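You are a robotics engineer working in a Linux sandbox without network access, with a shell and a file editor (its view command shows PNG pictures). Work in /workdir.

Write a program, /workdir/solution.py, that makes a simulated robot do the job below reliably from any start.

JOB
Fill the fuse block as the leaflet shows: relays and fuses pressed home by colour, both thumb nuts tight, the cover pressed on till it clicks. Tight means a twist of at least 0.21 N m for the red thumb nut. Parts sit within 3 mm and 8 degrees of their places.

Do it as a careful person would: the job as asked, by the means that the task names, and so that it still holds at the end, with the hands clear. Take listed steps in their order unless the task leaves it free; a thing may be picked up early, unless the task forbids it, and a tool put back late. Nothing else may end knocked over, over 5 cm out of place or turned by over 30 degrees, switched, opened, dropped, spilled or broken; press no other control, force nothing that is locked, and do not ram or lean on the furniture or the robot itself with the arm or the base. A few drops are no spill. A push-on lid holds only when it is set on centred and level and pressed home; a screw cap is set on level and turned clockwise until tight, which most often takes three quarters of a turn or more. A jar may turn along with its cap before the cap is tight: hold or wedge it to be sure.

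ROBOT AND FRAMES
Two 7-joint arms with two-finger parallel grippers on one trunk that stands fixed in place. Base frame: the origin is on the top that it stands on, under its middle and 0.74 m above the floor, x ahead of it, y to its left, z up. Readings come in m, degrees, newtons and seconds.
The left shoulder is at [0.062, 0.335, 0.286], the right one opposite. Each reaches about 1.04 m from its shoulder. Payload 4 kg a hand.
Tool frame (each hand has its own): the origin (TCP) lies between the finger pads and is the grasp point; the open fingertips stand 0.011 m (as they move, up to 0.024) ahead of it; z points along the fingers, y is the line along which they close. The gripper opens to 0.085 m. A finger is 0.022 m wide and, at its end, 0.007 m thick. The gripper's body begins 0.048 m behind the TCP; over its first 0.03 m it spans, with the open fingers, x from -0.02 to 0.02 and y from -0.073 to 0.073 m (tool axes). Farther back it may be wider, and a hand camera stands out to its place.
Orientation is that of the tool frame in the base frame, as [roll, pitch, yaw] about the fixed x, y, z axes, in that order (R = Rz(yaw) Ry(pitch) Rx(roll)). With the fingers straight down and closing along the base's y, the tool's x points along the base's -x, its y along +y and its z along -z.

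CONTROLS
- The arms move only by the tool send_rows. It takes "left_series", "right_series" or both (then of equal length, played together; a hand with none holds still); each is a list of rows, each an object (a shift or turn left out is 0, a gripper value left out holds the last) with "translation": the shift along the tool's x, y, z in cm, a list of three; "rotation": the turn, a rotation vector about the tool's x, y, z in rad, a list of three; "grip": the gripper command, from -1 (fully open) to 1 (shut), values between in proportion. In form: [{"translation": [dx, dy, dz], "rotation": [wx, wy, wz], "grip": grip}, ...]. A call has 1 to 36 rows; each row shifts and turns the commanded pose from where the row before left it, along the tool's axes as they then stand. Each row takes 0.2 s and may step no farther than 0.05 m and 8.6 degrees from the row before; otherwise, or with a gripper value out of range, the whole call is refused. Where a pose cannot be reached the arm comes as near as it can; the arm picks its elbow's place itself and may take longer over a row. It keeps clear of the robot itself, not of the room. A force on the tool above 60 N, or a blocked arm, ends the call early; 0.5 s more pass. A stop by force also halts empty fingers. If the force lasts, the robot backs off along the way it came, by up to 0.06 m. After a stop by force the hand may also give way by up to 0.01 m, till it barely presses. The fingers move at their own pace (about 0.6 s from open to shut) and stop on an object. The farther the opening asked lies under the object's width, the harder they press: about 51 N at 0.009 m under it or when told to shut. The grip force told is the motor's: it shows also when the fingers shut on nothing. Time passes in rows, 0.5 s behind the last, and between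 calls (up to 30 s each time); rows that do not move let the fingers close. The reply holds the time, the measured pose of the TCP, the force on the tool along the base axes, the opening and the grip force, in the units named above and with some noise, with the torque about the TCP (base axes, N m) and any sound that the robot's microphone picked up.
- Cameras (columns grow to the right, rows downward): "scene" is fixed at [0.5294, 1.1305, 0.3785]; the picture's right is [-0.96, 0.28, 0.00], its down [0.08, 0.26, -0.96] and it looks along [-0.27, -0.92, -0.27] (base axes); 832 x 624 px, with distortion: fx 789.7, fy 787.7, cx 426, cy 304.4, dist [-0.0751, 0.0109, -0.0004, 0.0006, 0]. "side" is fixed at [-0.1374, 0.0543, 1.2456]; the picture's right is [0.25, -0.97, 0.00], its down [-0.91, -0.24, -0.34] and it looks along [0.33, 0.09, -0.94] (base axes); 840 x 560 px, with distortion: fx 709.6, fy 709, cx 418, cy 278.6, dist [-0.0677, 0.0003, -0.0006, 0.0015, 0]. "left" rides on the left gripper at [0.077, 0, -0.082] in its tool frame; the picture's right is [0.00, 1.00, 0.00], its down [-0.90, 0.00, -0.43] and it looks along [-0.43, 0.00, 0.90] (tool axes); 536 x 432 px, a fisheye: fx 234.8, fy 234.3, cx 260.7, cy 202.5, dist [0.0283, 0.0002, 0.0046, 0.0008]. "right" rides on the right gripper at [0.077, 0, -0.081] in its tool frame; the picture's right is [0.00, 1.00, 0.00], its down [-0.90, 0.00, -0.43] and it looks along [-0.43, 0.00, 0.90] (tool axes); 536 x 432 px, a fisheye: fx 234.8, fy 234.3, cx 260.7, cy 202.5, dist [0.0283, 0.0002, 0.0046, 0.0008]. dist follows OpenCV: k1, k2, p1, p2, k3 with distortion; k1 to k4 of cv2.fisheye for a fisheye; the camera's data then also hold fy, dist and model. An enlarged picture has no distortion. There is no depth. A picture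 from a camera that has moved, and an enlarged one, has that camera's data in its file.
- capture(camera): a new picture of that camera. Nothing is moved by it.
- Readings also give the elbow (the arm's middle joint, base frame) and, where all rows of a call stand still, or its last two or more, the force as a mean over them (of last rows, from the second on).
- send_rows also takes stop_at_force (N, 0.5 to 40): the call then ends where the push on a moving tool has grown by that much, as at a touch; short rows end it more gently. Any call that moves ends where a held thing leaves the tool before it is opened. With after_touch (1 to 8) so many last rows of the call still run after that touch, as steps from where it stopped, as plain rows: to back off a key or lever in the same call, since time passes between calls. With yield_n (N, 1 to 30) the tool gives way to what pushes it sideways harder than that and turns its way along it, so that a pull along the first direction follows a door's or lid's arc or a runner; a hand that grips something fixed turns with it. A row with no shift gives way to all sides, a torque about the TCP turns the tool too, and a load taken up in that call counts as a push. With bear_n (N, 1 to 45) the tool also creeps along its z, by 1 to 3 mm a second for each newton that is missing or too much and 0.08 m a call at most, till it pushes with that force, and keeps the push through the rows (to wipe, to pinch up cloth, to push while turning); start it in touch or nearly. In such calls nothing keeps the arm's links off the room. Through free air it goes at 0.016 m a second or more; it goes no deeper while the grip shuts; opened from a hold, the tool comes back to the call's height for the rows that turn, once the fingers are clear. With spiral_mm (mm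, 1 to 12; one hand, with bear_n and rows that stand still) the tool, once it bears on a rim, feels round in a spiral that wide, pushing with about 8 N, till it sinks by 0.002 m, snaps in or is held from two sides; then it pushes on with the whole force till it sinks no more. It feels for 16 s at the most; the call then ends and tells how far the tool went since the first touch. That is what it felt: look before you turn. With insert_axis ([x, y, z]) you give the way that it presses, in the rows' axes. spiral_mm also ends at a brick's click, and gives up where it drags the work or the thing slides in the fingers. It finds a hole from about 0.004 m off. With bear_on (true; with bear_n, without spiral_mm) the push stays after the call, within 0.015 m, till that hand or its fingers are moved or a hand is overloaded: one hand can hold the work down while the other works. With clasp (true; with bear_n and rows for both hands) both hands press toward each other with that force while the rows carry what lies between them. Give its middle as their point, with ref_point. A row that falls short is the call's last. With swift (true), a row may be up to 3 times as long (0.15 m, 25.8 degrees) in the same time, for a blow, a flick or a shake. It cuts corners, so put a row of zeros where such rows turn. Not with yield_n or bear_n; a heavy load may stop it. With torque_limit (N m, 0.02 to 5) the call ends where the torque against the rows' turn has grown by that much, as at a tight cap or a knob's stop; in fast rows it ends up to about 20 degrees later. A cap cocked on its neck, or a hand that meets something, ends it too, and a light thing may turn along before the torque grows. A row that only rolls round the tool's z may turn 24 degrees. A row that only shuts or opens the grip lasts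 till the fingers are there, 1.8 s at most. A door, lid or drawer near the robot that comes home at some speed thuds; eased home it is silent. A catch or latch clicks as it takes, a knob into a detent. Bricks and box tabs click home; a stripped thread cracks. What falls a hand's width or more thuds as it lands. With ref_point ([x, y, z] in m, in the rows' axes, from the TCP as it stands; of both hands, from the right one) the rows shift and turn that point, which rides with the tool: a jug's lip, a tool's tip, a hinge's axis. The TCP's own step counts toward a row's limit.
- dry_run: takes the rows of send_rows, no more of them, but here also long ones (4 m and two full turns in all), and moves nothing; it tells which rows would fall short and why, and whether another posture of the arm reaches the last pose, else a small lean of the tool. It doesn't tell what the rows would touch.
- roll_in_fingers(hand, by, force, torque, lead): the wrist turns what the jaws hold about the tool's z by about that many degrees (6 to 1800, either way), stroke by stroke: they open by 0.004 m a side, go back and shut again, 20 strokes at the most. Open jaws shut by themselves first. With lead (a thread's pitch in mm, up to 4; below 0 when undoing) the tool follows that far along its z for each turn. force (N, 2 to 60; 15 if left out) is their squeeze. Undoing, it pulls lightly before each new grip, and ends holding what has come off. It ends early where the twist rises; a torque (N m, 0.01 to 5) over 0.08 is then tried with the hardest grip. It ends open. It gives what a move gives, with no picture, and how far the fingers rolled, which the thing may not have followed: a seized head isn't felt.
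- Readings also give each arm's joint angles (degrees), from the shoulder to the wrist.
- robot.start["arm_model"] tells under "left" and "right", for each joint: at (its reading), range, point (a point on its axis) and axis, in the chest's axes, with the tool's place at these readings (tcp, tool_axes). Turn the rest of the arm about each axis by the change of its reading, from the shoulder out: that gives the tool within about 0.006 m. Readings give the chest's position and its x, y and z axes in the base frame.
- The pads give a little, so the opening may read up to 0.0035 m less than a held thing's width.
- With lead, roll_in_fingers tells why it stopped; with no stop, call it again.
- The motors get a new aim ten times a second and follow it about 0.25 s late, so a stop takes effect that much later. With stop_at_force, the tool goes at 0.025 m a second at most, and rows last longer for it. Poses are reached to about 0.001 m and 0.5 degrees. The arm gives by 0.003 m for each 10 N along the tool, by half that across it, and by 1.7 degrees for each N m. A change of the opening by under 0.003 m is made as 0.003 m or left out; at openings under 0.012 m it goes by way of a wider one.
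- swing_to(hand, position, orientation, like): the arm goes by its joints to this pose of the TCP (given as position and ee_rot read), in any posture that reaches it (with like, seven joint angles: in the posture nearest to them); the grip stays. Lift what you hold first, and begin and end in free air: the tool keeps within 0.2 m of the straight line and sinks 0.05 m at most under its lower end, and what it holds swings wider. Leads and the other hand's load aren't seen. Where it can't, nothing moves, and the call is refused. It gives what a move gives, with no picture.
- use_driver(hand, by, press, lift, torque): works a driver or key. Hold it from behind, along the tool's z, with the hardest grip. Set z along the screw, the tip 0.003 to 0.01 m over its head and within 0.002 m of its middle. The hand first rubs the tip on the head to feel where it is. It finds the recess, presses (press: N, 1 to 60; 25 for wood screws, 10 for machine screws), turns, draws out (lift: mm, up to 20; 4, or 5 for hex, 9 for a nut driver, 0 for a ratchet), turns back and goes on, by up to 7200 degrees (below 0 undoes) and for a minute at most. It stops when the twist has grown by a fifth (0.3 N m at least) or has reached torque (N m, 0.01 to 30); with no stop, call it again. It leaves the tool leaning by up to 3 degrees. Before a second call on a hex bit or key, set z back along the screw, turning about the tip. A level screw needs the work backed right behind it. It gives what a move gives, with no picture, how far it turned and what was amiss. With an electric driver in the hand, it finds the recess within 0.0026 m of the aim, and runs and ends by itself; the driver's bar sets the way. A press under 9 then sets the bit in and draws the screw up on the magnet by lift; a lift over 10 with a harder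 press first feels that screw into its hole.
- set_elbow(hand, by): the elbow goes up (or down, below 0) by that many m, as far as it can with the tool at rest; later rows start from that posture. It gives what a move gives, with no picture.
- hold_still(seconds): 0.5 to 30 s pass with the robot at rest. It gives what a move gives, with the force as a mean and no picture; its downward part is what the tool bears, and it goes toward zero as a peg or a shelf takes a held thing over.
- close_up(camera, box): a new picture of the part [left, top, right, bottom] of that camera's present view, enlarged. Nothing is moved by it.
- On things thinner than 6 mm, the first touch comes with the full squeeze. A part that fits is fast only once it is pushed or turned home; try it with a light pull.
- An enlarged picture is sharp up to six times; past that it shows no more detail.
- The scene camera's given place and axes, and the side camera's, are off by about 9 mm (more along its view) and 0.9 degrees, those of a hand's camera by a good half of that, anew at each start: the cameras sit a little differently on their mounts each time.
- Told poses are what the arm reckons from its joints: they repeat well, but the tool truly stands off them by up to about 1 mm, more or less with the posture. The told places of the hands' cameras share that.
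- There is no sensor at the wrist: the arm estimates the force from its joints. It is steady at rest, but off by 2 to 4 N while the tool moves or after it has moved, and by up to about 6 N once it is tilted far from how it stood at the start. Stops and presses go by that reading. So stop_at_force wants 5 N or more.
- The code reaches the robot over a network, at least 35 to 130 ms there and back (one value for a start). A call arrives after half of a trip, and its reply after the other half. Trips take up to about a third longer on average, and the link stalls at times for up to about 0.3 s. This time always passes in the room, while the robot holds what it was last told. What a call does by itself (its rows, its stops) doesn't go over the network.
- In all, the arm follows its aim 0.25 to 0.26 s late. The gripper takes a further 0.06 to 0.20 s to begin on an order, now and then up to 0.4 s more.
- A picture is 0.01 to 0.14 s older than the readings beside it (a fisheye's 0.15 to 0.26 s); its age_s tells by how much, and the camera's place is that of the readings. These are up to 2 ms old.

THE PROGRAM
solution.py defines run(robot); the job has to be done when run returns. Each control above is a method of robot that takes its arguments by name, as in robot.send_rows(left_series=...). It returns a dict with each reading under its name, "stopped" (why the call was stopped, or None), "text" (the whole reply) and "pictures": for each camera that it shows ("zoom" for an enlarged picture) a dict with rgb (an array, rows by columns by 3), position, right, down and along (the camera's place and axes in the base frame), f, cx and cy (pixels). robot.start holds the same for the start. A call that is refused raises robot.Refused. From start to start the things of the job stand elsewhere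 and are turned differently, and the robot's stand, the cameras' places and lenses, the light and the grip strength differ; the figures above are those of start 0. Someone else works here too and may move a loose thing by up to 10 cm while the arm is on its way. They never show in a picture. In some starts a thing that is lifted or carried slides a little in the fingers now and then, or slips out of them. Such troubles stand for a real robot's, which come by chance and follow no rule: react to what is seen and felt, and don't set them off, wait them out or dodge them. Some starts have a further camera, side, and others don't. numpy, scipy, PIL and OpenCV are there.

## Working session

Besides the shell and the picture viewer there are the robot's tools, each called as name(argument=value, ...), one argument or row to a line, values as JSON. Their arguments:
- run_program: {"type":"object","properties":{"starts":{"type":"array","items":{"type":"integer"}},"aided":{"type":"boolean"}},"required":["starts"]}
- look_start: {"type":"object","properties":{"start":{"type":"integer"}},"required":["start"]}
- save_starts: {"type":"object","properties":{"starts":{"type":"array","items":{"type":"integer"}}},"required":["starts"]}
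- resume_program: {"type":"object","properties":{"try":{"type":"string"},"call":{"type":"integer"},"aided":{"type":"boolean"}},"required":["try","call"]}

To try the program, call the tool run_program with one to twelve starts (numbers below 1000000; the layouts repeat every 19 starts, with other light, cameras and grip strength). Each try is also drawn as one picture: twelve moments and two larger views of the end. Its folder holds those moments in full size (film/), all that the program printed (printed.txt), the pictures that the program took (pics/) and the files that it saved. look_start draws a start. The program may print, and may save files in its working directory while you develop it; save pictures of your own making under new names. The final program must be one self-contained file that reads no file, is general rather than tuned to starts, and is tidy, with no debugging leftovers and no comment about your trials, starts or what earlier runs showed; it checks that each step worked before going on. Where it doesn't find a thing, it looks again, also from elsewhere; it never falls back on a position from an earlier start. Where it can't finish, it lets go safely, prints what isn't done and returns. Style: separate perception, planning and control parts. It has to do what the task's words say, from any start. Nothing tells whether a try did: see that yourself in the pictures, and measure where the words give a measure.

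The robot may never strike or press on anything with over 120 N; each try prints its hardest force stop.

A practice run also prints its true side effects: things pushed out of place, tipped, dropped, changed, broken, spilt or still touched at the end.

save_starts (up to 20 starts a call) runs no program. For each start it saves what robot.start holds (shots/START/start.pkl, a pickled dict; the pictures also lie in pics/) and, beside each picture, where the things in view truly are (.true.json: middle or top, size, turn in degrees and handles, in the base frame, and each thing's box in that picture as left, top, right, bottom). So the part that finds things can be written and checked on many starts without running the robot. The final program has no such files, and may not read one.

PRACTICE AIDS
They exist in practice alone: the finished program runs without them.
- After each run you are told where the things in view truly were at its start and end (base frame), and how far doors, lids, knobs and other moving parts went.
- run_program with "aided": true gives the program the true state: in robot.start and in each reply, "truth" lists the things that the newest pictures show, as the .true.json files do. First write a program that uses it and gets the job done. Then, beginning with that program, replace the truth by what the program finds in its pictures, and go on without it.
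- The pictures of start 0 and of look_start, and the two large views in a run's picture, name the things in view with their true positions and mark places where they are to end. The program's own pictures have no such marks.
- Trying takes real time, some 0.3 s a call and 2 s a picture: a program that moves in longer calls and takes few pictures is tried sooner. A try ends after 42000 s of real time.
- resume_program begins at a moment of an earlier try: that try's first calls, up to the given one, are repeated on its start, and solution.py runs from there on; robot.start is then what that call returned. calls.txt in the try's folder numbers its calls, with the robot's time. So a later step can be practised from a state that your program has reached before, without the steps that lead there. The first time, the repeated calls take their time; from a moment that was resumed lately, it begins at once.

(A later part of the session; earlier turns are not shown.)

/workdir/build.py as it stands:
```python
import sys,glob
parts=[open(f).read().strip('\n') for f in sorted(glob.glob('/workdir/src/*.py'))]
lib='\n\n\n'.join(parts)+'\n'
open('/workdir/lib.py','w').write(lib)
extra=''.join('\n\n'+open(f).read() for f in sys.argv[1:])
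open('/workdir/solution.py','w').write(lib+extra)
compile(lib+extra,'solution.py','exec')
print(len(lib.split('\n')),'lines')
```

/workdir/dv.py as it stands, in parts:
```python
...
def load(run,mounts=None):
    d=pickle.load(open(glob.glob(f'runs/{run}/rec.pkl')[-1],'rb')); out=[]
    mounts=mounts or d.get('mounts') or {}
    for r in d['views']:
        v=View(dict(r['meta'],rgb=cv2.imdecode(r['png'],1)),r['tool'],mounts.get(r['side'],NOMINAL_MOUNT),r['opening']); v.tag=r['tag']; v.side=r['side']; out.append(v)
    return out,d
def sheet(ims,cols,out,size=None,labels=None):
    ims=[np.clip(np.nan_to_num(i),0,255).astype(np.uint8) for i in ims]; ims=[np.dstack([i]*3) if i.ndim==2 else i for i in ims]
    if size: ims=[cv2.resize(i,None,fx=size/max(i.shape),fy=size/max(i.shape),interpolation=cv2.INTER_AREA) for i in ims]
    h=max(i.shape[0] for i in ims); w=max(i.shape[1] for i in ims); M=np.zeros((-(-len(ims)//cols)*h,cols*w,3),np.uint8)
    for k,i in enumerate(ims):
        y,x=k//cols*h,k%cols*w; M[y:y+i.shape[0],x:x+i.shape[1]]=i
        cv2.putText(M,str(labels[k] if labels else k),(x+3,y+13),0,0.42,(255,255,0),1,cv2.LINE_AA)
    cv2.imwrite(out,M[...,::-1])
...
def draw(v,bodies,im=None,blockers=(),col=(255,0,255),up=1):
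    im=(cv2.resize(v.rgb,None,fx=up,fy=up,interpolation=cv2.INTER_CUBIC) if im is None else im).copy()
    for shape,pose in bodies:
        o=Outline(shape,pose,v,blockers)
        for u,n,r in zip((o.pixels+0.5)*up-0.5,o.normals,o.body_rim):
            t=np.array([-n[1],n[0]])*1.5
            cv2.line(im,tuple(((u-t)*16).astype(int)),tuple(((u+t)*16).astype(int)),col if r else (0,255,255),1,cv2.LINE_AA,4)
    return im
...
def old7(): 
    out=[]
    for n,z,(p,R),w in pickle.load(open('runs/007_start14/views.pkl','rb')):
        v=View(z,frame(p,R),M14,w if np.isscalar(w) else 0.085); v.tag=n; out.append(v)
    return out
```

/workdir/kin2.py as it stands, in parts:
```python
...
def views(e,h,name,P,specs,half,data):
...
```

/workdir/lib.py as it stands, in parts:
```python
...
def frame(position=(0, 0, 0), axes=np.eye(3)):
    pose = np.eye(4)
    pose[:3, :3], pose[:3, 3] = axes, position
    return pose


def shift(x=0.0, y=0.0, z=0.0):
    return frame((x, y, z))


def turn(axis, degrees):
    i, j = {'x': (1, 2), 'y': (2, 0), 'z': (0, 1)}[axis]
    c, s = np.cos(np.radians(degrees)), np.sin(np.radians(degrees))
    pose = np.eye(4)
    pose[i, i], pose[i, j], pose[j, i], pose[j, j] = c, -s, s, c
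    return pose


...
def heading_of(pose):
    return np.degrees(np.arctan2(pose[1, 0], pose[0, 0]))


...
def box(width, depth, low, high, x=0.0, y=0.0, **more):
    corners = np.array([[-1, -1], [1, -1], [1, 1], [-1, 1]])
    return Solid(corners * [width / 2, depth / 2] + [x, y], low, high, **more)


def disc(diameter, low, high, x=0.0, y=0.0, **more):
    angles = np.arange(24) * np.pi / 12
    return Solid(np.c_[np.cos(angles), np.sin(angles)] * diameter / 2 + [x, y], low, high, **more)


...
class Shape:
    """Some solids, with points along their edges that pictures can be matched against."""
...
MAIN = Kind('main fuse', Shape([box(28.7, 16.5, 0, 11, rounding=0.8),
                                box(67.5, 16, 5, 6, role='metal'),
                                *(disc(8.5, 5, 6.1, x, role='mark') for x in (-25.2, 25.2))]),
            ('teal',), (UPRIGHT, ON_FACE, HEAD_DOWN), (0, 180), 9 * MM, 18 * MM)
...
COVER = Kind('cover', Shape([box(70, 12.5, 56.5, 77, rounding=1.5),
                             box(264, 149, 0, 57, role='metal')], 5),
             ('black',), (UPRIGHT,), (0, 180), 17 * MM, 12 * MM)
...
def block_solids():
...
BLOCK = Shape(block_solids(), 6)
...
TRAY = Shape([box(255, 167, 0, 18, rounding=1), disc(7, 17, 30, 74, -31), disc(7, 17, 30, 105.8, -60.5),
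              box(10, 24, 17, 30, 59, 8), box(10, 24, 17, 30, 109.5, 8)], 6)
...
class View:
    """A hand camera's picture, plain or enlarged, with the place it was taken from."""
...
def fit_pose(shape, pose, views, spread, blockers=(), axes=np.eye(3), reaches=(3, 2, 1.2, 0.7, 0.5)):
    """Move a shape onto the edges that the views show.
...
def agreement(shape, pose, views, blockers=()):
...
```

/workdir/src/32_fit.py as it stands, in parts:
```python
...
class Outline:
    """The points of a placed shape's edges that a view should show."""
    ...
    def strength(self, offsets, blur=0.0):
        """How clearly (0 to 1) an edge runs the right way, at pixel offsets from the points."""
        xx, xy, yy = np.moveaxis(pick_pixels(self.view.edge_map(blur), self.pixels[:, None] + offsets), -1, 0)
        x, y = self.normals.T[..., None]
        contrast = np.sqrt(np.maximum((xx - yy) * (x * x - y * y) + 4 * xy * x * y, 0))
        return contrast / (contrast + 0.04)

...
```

View /workdir/v/a.png

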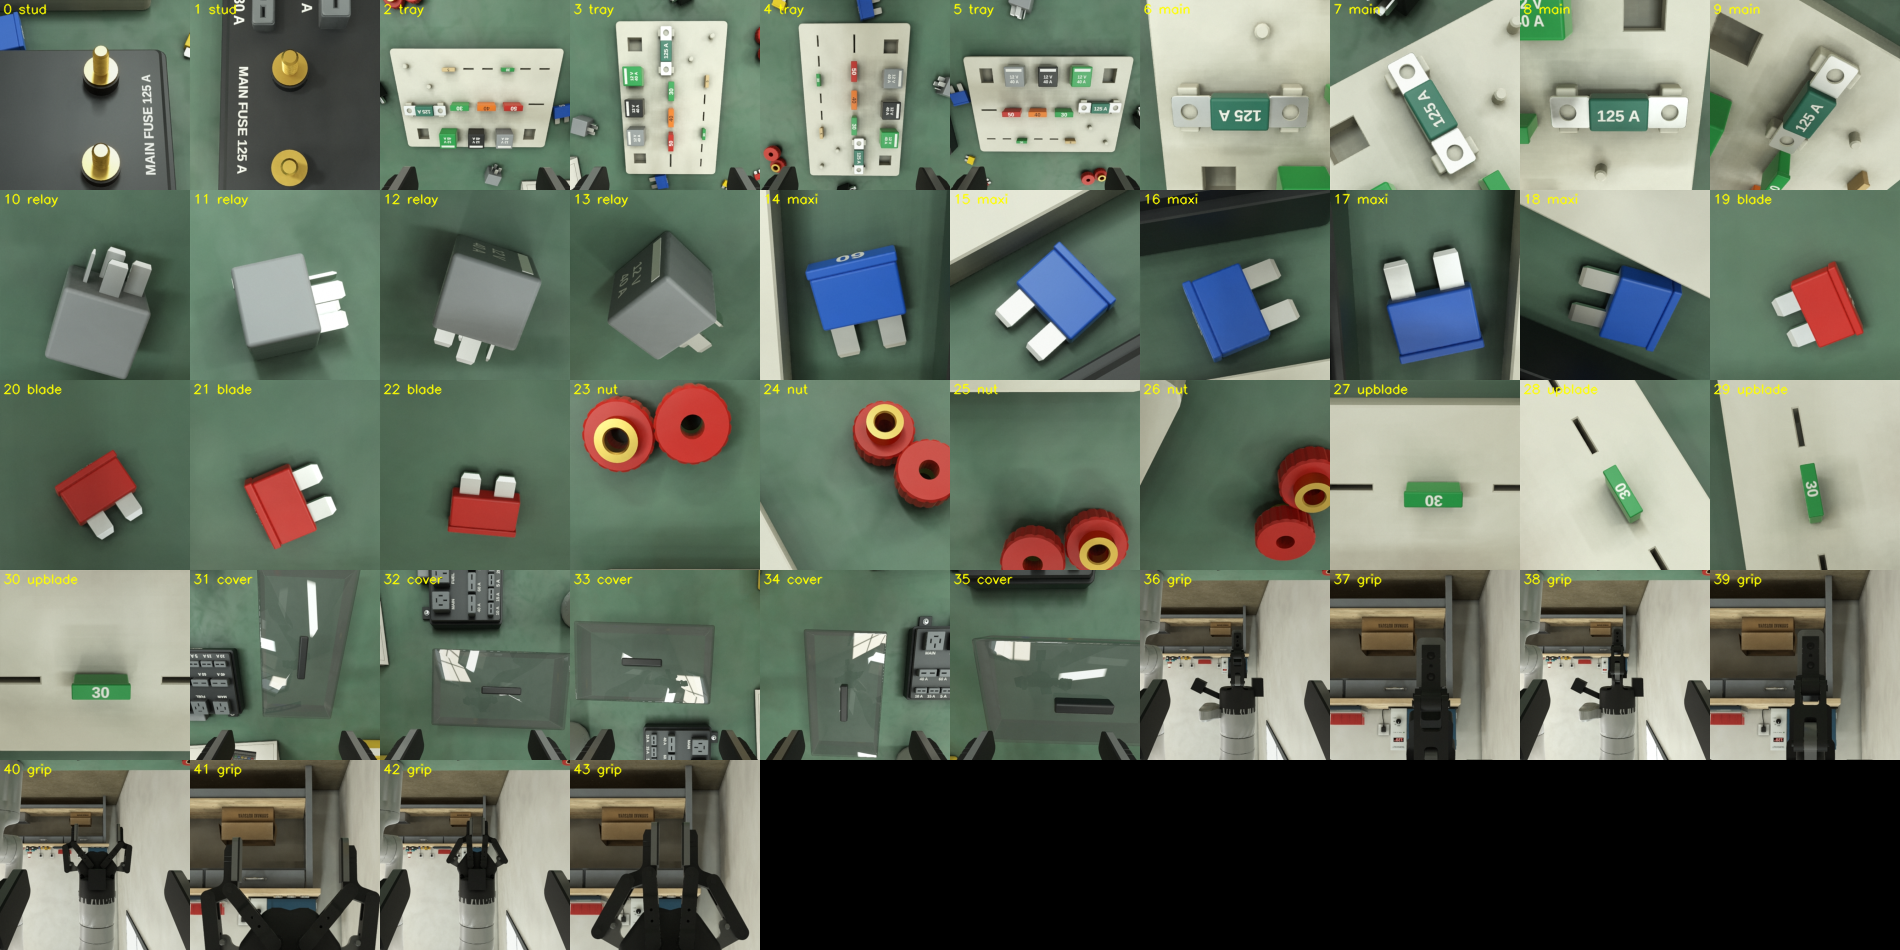

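```bash
cd /workdir && python - <<'E'
from dv import *
import time
V=old7()
T=shift(.325,-.0717)@turn('z',-90); t=time.time()
T=fit_pose(TRAY,T,V[2:6],[5,5,1,.3,.3,3]); print(time.time()-t,T[:3,3]*1000,heading_of(T),agreement(TRAY,T,V[2:6]))
M=fit_pose(MAIN.shape,shift(.333,-.156,.023)@turn('z',-90),V[6:10],[5,5,3,3,3,5]); print(M[:3,3]*1000,heading_of(M),agreement(MAIN.shape,M,V[6:10]))
C=fit_pose(COVER.shape,shift(.245,.5056)@turn('z',-2),V[31:36],[5,5,1,.3,.3,3]); print(C[:3,3]*1000,heading_of(C),agreement(COVER.shape,C,V[31:36]))
D=pickle.load(open('runs/007_start14/views.pkl','rb')); print([d[3] for d in D[36:]])
B=[(BLOCK,B14),(TRAY,T),(MAIN.shape,M),(COVER.shape,C)]
ims=[draw(V[i],B) for i in(0,1,5,7,8,9,32,34)]
V6=[View(z,frame(p,R),M14,.085) for z,(p,R) in pickle.load(open('runs/006_start14/block_views.pkl','rb'))]
ims+=[draw(V6[i],B) for i in(0,9,18,27)]
sheet(ims,4,'v/a.png')
E
```

```text
0.038159847259521484 [325.  -71.7   0. ] -90.0 Agreement(rim=0.0, gain=0.0, in_sight=0.0)
[ 333. -156.   23.] -90.0 Agreement(rim=0.0, gain=0.0, in_sight=0.0)
[245.  505.6   0. ] -2.0 Agreement(rim=0.0, gain=0.0, in_sight=0.0)
[((array([ 0.36, -0.15,  0.25]), array([[-1.  ,  0.01, -0.  ],
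       [ 0.01,  1.  , -0.01],
       [ 0.  , -0.01, -1.  ]])), 0.0851), ((array([ 0.36, -0.15,  0.25]), array([[-1.  ,  0.01, -0.  ],
       [ 0.01,  1.  , -0.01],
       [ 0.  , -0.01, -1.  ]])), 0.0851), ((array([ 0.36, -0.15,  0.25]), array([[-1.  , -0.  ,  0.  ],
       [-0.  ,  1.  , -0.01],
       [ 0.  , -0.01, -1.  ]])), 0.0189), ((array([ 0.36, -0.15,  0.25]), array([[-1.  , -0.  ,  0.  ],
       [-0.  ,  1.  , -0.01],
       [ 0.  , -0.01, -1.  ]])), 0.0189), ((array([ 0.36, -0.15,  0.25]), array([[-0., -1.,  0.],
       [-1.,  0.,  0.],
       [-0., -0., -1.]])), 0.0851), ((array([ 0.36, -0.15,  0.25]), array([[-0., -1.,  0.],
       [-1.,  0.,  0.],
       [-0., -0., -1.]])), 0.0851), ((array([ 0.36, -0.15,  0.25]), array([[-0., -1.,  0.],
       [-1.,  0.,  0.],
       [-0., -0., -1.]])), 0.0195), ((array([ 0.36, -0.15,  0.25]), array([[-0., -1.,  0.],
       [-1.,  0.,  0.],
       [-0., -0., -1.]])), 0.0195)]
```

View /workdir/v/a.png

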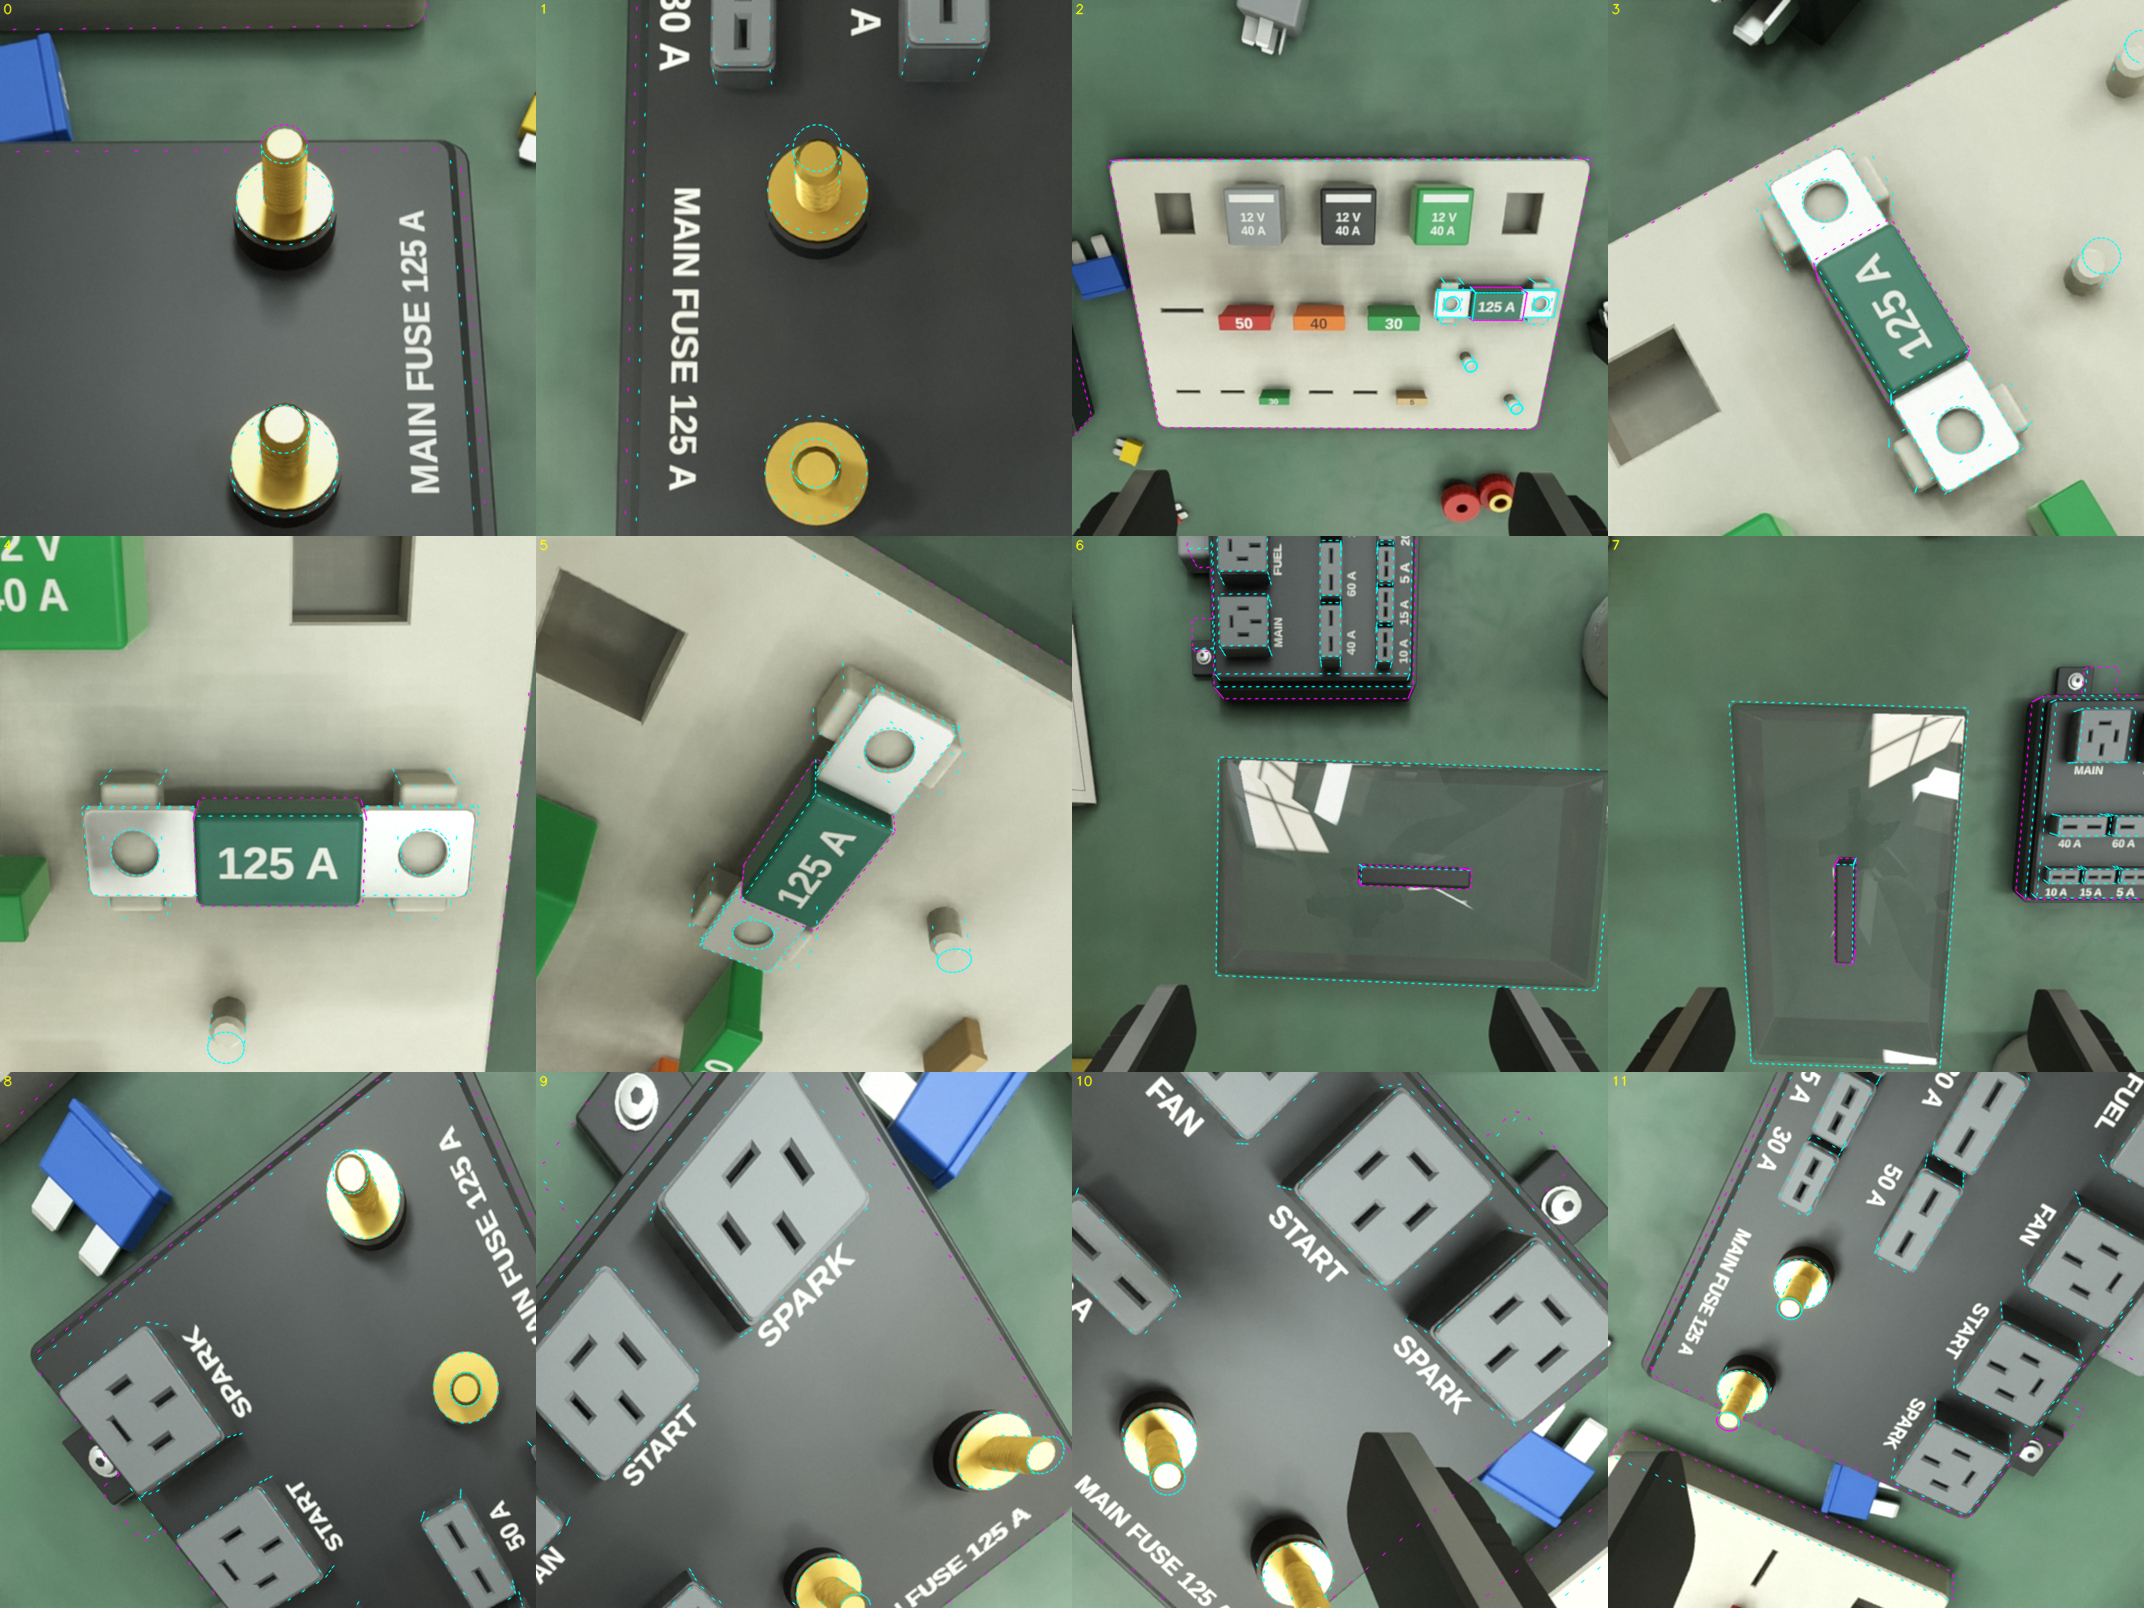

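```bash
cd /workdir && sed -i 's/result |= ((enter < leave) \& (leave > 0) \& (enter < 1)).any(0)/result |= ((enter < leave) \& (leave > 0) \& (leave < 1)).any(0)/' src/32_fit.py && python build.py && cat > dim.py <<'E'
from dv import *
def score(shape,pose,V,bl=()):
    s=0
    for v in V:
        o=Outline(shape,pose,v,[*bl,*v.hands])
        if len(o.points): s+=o.weights@(o.strength(np.zeros((1,2)))[:,0]-0.25)
    return s
def tune(fn,g,pose,V,steps=(1,.5,.25,.1),n=3,bl=(),sp=3):
    g=dict(g)
    for st in steps:
        for k in g:
            c=[g[k]+st*i for i in range(-n,n+1)]; s=[score(Shape(fn(**{**g,k:x}),sp),pose,V,bl) for x in c]; g[k]=round(c[int(np.argmax(s))],2)
    print(g,round(max(s))); return g
E
python - <<'E'
from dim import *
import time
V=old7()
T=shift(.325,-.0717)@turn('z',-90); t=time.time()
T=fit_pose(TRAY,T,V[2:6],[5,5,1,.3,.3,3]); print(time.time()-t,T[:3,3]*1000,heading_of(T),agreement(TRAY,T,V[2:6]))
M=fit_pose(MAIN.shape,shift(.333,-.156,.023)@turn('z',-90),V[6:10],[5,5,3,3,3,5]); print(M[:3,3]*1000,heading_of(M),agreement(MAIN.shape,M,V[6:10]))
C=fit_pose(COVER.shape,shift(.245,.5056)@turn('z',-2),V[31:36],[5,5,1,.3,.3,3]); print(C[:3,3]*1000,heading_of(C),agreement(COVER.shape,C,V[31:36]))
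V6=[View(z,frame(p,R),M14,.085) for z,(p,R) in pickle.load(open('runs/006_start14/block_views.pkl','rb'))]
W=V6[::2]+V[31:35]
bl=[(Shape(block_solids()[5:],9),B14)]
tune(lambda w,d,y,z,w2,d2,z2:[box(w,d,z2-1,z,y=y),box(w2,d2,0,z2,y=y)],dict(w=252,d=141,y=-45,z=34,w2=260,d2=148,z2=24),B14,W,bl=bl,sp=6)
tune(lambda w,d,z:[box(w,d,34,z,x) for x in(-95,-47.5,0,47.5,95)],dict(w=33,d=33,z=48),B14,V6[::2],(.5,.2),sp=6)
tune(lambda w,d,z:[box(w,d,34,z,-102+38.65*i,-58.3) for i in range(4)],dict(w=34,d=13.5,z=49.4),B14,V6[::2],(.5,.2),sp=6)
tune(lambda w,d,z:[box(w,d,34,z,-108+25.8*i,-95.05) for i in range(6)],dict(w=23.5,d=10.5,z=43.4),B14,V6[::2],(.5,.2),sp=6)
tune(lambda x,x2,y,D,z,d,z2:[s for a in(x,x2) for s in(disc(D,z-1.5,z,a,y),disc(d,z,z2,a,y))],dict(x=55.2,x2=105.7,y=-81,D=18,z=44,d=7.7,z2=61),B14,V6[::2]+V[:1],(.4,.15),sp=6)
tune(lambda w,d,z,z0,w2,d2:[box(w,d,z0-.5,z,rounding=1.5),box(w2,d2,0,z0,role='metal')],dict(w=70,d=12.5,z=77,z0=57,w2=264,d2=149),C,V[31:36],(.5,.2),sp=6)
tune(lambda w,d,z,z0,w2,d2,hx,hd,pz:[box(w,d,z0,z,rounding=.8),box(w2,d2,pz-1,pz,role='metal'),*(disc(hd,5,pz+.1,x,role='mark') for x in(-hx,hx))],dict(w=28.7,d=16.5,z=11,z0=0,w2=67,d2=16,hx=25.2,hd=8.5,pz=5.5),M,V[6:10],(.3,.1))
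tune(lambda w,d,y,z:[box(w,d,0,z,y=y,rounding=1)],dict(w=64,d=22,y=38,z=22),B14,V6+V[31:35],(1,.5),bl=[(Shape(block_solids()[:2],9),B14)])
E
```

```text
742 lines
0.14107060432434082 [324.68 -71.74  -0.81] -90.16326441382155 Agreement(rim=np.float64(0.8348722861746911), gain=np.float64(1424.4531646277414), in_sight=np.float64(1.0))
[ 332.53 -155.72   22.43] -90.17528764447572 Agreement(rim=np.float64(0.8579763778387242), gain=np.float64(471.1859764341304), in_sight=np.float64(1.0))
[244.72 506.01  -1.92] -1.968490264539371 Agreement(rim=np.float64(0.7466249298337944), gain=np.float64(1579.16041209287), in_sight=np.float64(1.0))
{'w': 250.15, 'd': 138.5, 'y': -44.9, 'z': 34.0, 'w2': 264.4, 'd2': 149.75, 'z2': 22.5} 1974
{'w': 32.4, 'd': 32.2, 'z': 47.1} 2414
{'w': 32.8, 'd': 14.7, 'z': 48.9} 1739
{'w': 22.4, 'd': 12.2, 'z': 42.0} 1152
{'x': 55.45, 'x2': 105.55, 'y': -81.0, 'D': 18.0, 'z': 44.3, 'd': 7.6, 'z2': 60.45} 677
{'w': 70.8, 'd': 12.5, 'z': 77.2, 'z0': 56.5, 'w2': 263.5, 'd2': 148.6} 1938
{'w': 28.4, 'd': 16.5, 'z': 11.0, 'z0': -0.4, 'w2': 67.0, 'd2': 16.1, 'hx': 25.0, 'hd': 8.5, 'pz': 6.5} 477
{'w': 68.5, 'd': 24.0, 'y': 41.5, 'z': 20.5} 172
```

```bash
cd /workdir && ls -la . src dev && cat build.py
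```

```text
.:
total 168
drwxr-xr-x 10 agent agent  4096 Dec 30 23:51 .
drwxr-xr-x 22 root  root   4096 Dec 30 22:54 ..
-rw-r--r--  1 agent agent  3085 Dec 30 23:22 base.py
-rw-r--r--  1 agent agent   353 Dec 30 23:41 build.py
-rw-r--r--  1 agent agent   320 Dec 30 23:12 cal14.npy
drwxr-xr-x  2 agent agent  4096 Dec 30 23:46 dev
-rw-r--r--  1 agent agent   505 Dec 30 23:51 dim.py
-rw-r--r--  1 agent agent   799 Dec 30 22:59 dump.py
-rw-r--r--  1 agent agent  2152 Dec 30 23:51 dv.py
-rw-r--r--  1 agent agent  1191 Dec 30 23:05 kin.py
-rw-r--r--  1 agent agent  3457 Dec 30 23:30 kin2.py
-rw-r--r--  1 agent agent 34059 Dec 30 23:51 lib.py
-rw-r--r--  1 agent agent  5452 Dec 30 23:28 meas.py
-rw-r--r--  1 agent agent   436 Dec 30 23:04 mont.py
drwxr-xr-x  2 agent agent  4096 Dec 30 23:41 old
drwxr-xr-x  2 agent agent  4096 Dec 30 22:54 pics
drwxr-xr-x 13 agent agent  4096 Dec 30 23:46 runs
drwxr-xr-x 21 agent agent  4096 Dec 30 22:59 shots
-rw-r--r--  1 agent agent   423 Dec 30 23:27 showv.py
-rw-r--r--  1 agent agent 34059 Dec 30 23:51 solution.py
drwxr-xr-x  2 agent agent  4096 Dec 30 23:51 src
drwxr-xr-x  3 agent agent  4096 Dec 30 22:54 start0
-rw-r--r--  1 agent agent  1956 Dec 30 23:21 sweep.py
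drwxr-xr-x  2 agent agent  4096 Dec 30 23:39 v

dev:
total 20
drwxr-xr-x  2 agent agent 4096 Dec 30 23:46 .
drwxr-xr-x 10 agent agent 4096 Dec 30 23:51 ..
-rw-r--r--  1 agent agent  327 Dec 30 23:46 rec.py
-rw-r--r--  1 agent agent 3846 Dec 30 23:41 t_hand.py
-rw-r--r--  1 agent agent 1268 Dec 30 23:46 t_survey.py

src:
total 56
drwxr-xr-x  2 agent agent  4096 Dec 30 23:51 .
drwxr-xr-x 10 agent agent  4096 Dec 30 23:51 ..
-rw-r--r--  1 agent agent   710 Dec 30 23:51 00_head.py
-rw-r--r--  1 agent agent  2146 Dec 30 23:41 10_frames.py
-rw-r--r--  1 agent agent 10572 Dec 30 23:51 20_things.py
-rw-r--r--  1 agent agent  1110 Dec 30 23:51 22_hand.py
-rw-r--r--  1 agent agent  3276 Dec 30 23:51 30_view.py
-rw-r--r--  1 agent agent  7461 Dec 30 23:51 32_fit.py
-rw-r--r--  1 agent agent  5000 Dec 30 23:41 40_kin.py
-rw-r--r--  1 agent agent  3770 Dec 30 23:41 60_control.py
import sys,glob
parts=[open(f).read().strip('\n') for f in sorted(glob.glob('/workdir/src/*.py'))]
lib='\n\n\n'.join(parts)+'\n'
open('/workdir/lib.py','w').write(lib)
extra=''.join('\n\n'+open(f).read() for f in sys.argv[1:])
open('/workdir/solution.py','w').write(lib+extra)
compile(lib+extra,'solution.py','exec')
print(len(lib.split('\n')),'lines')
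```

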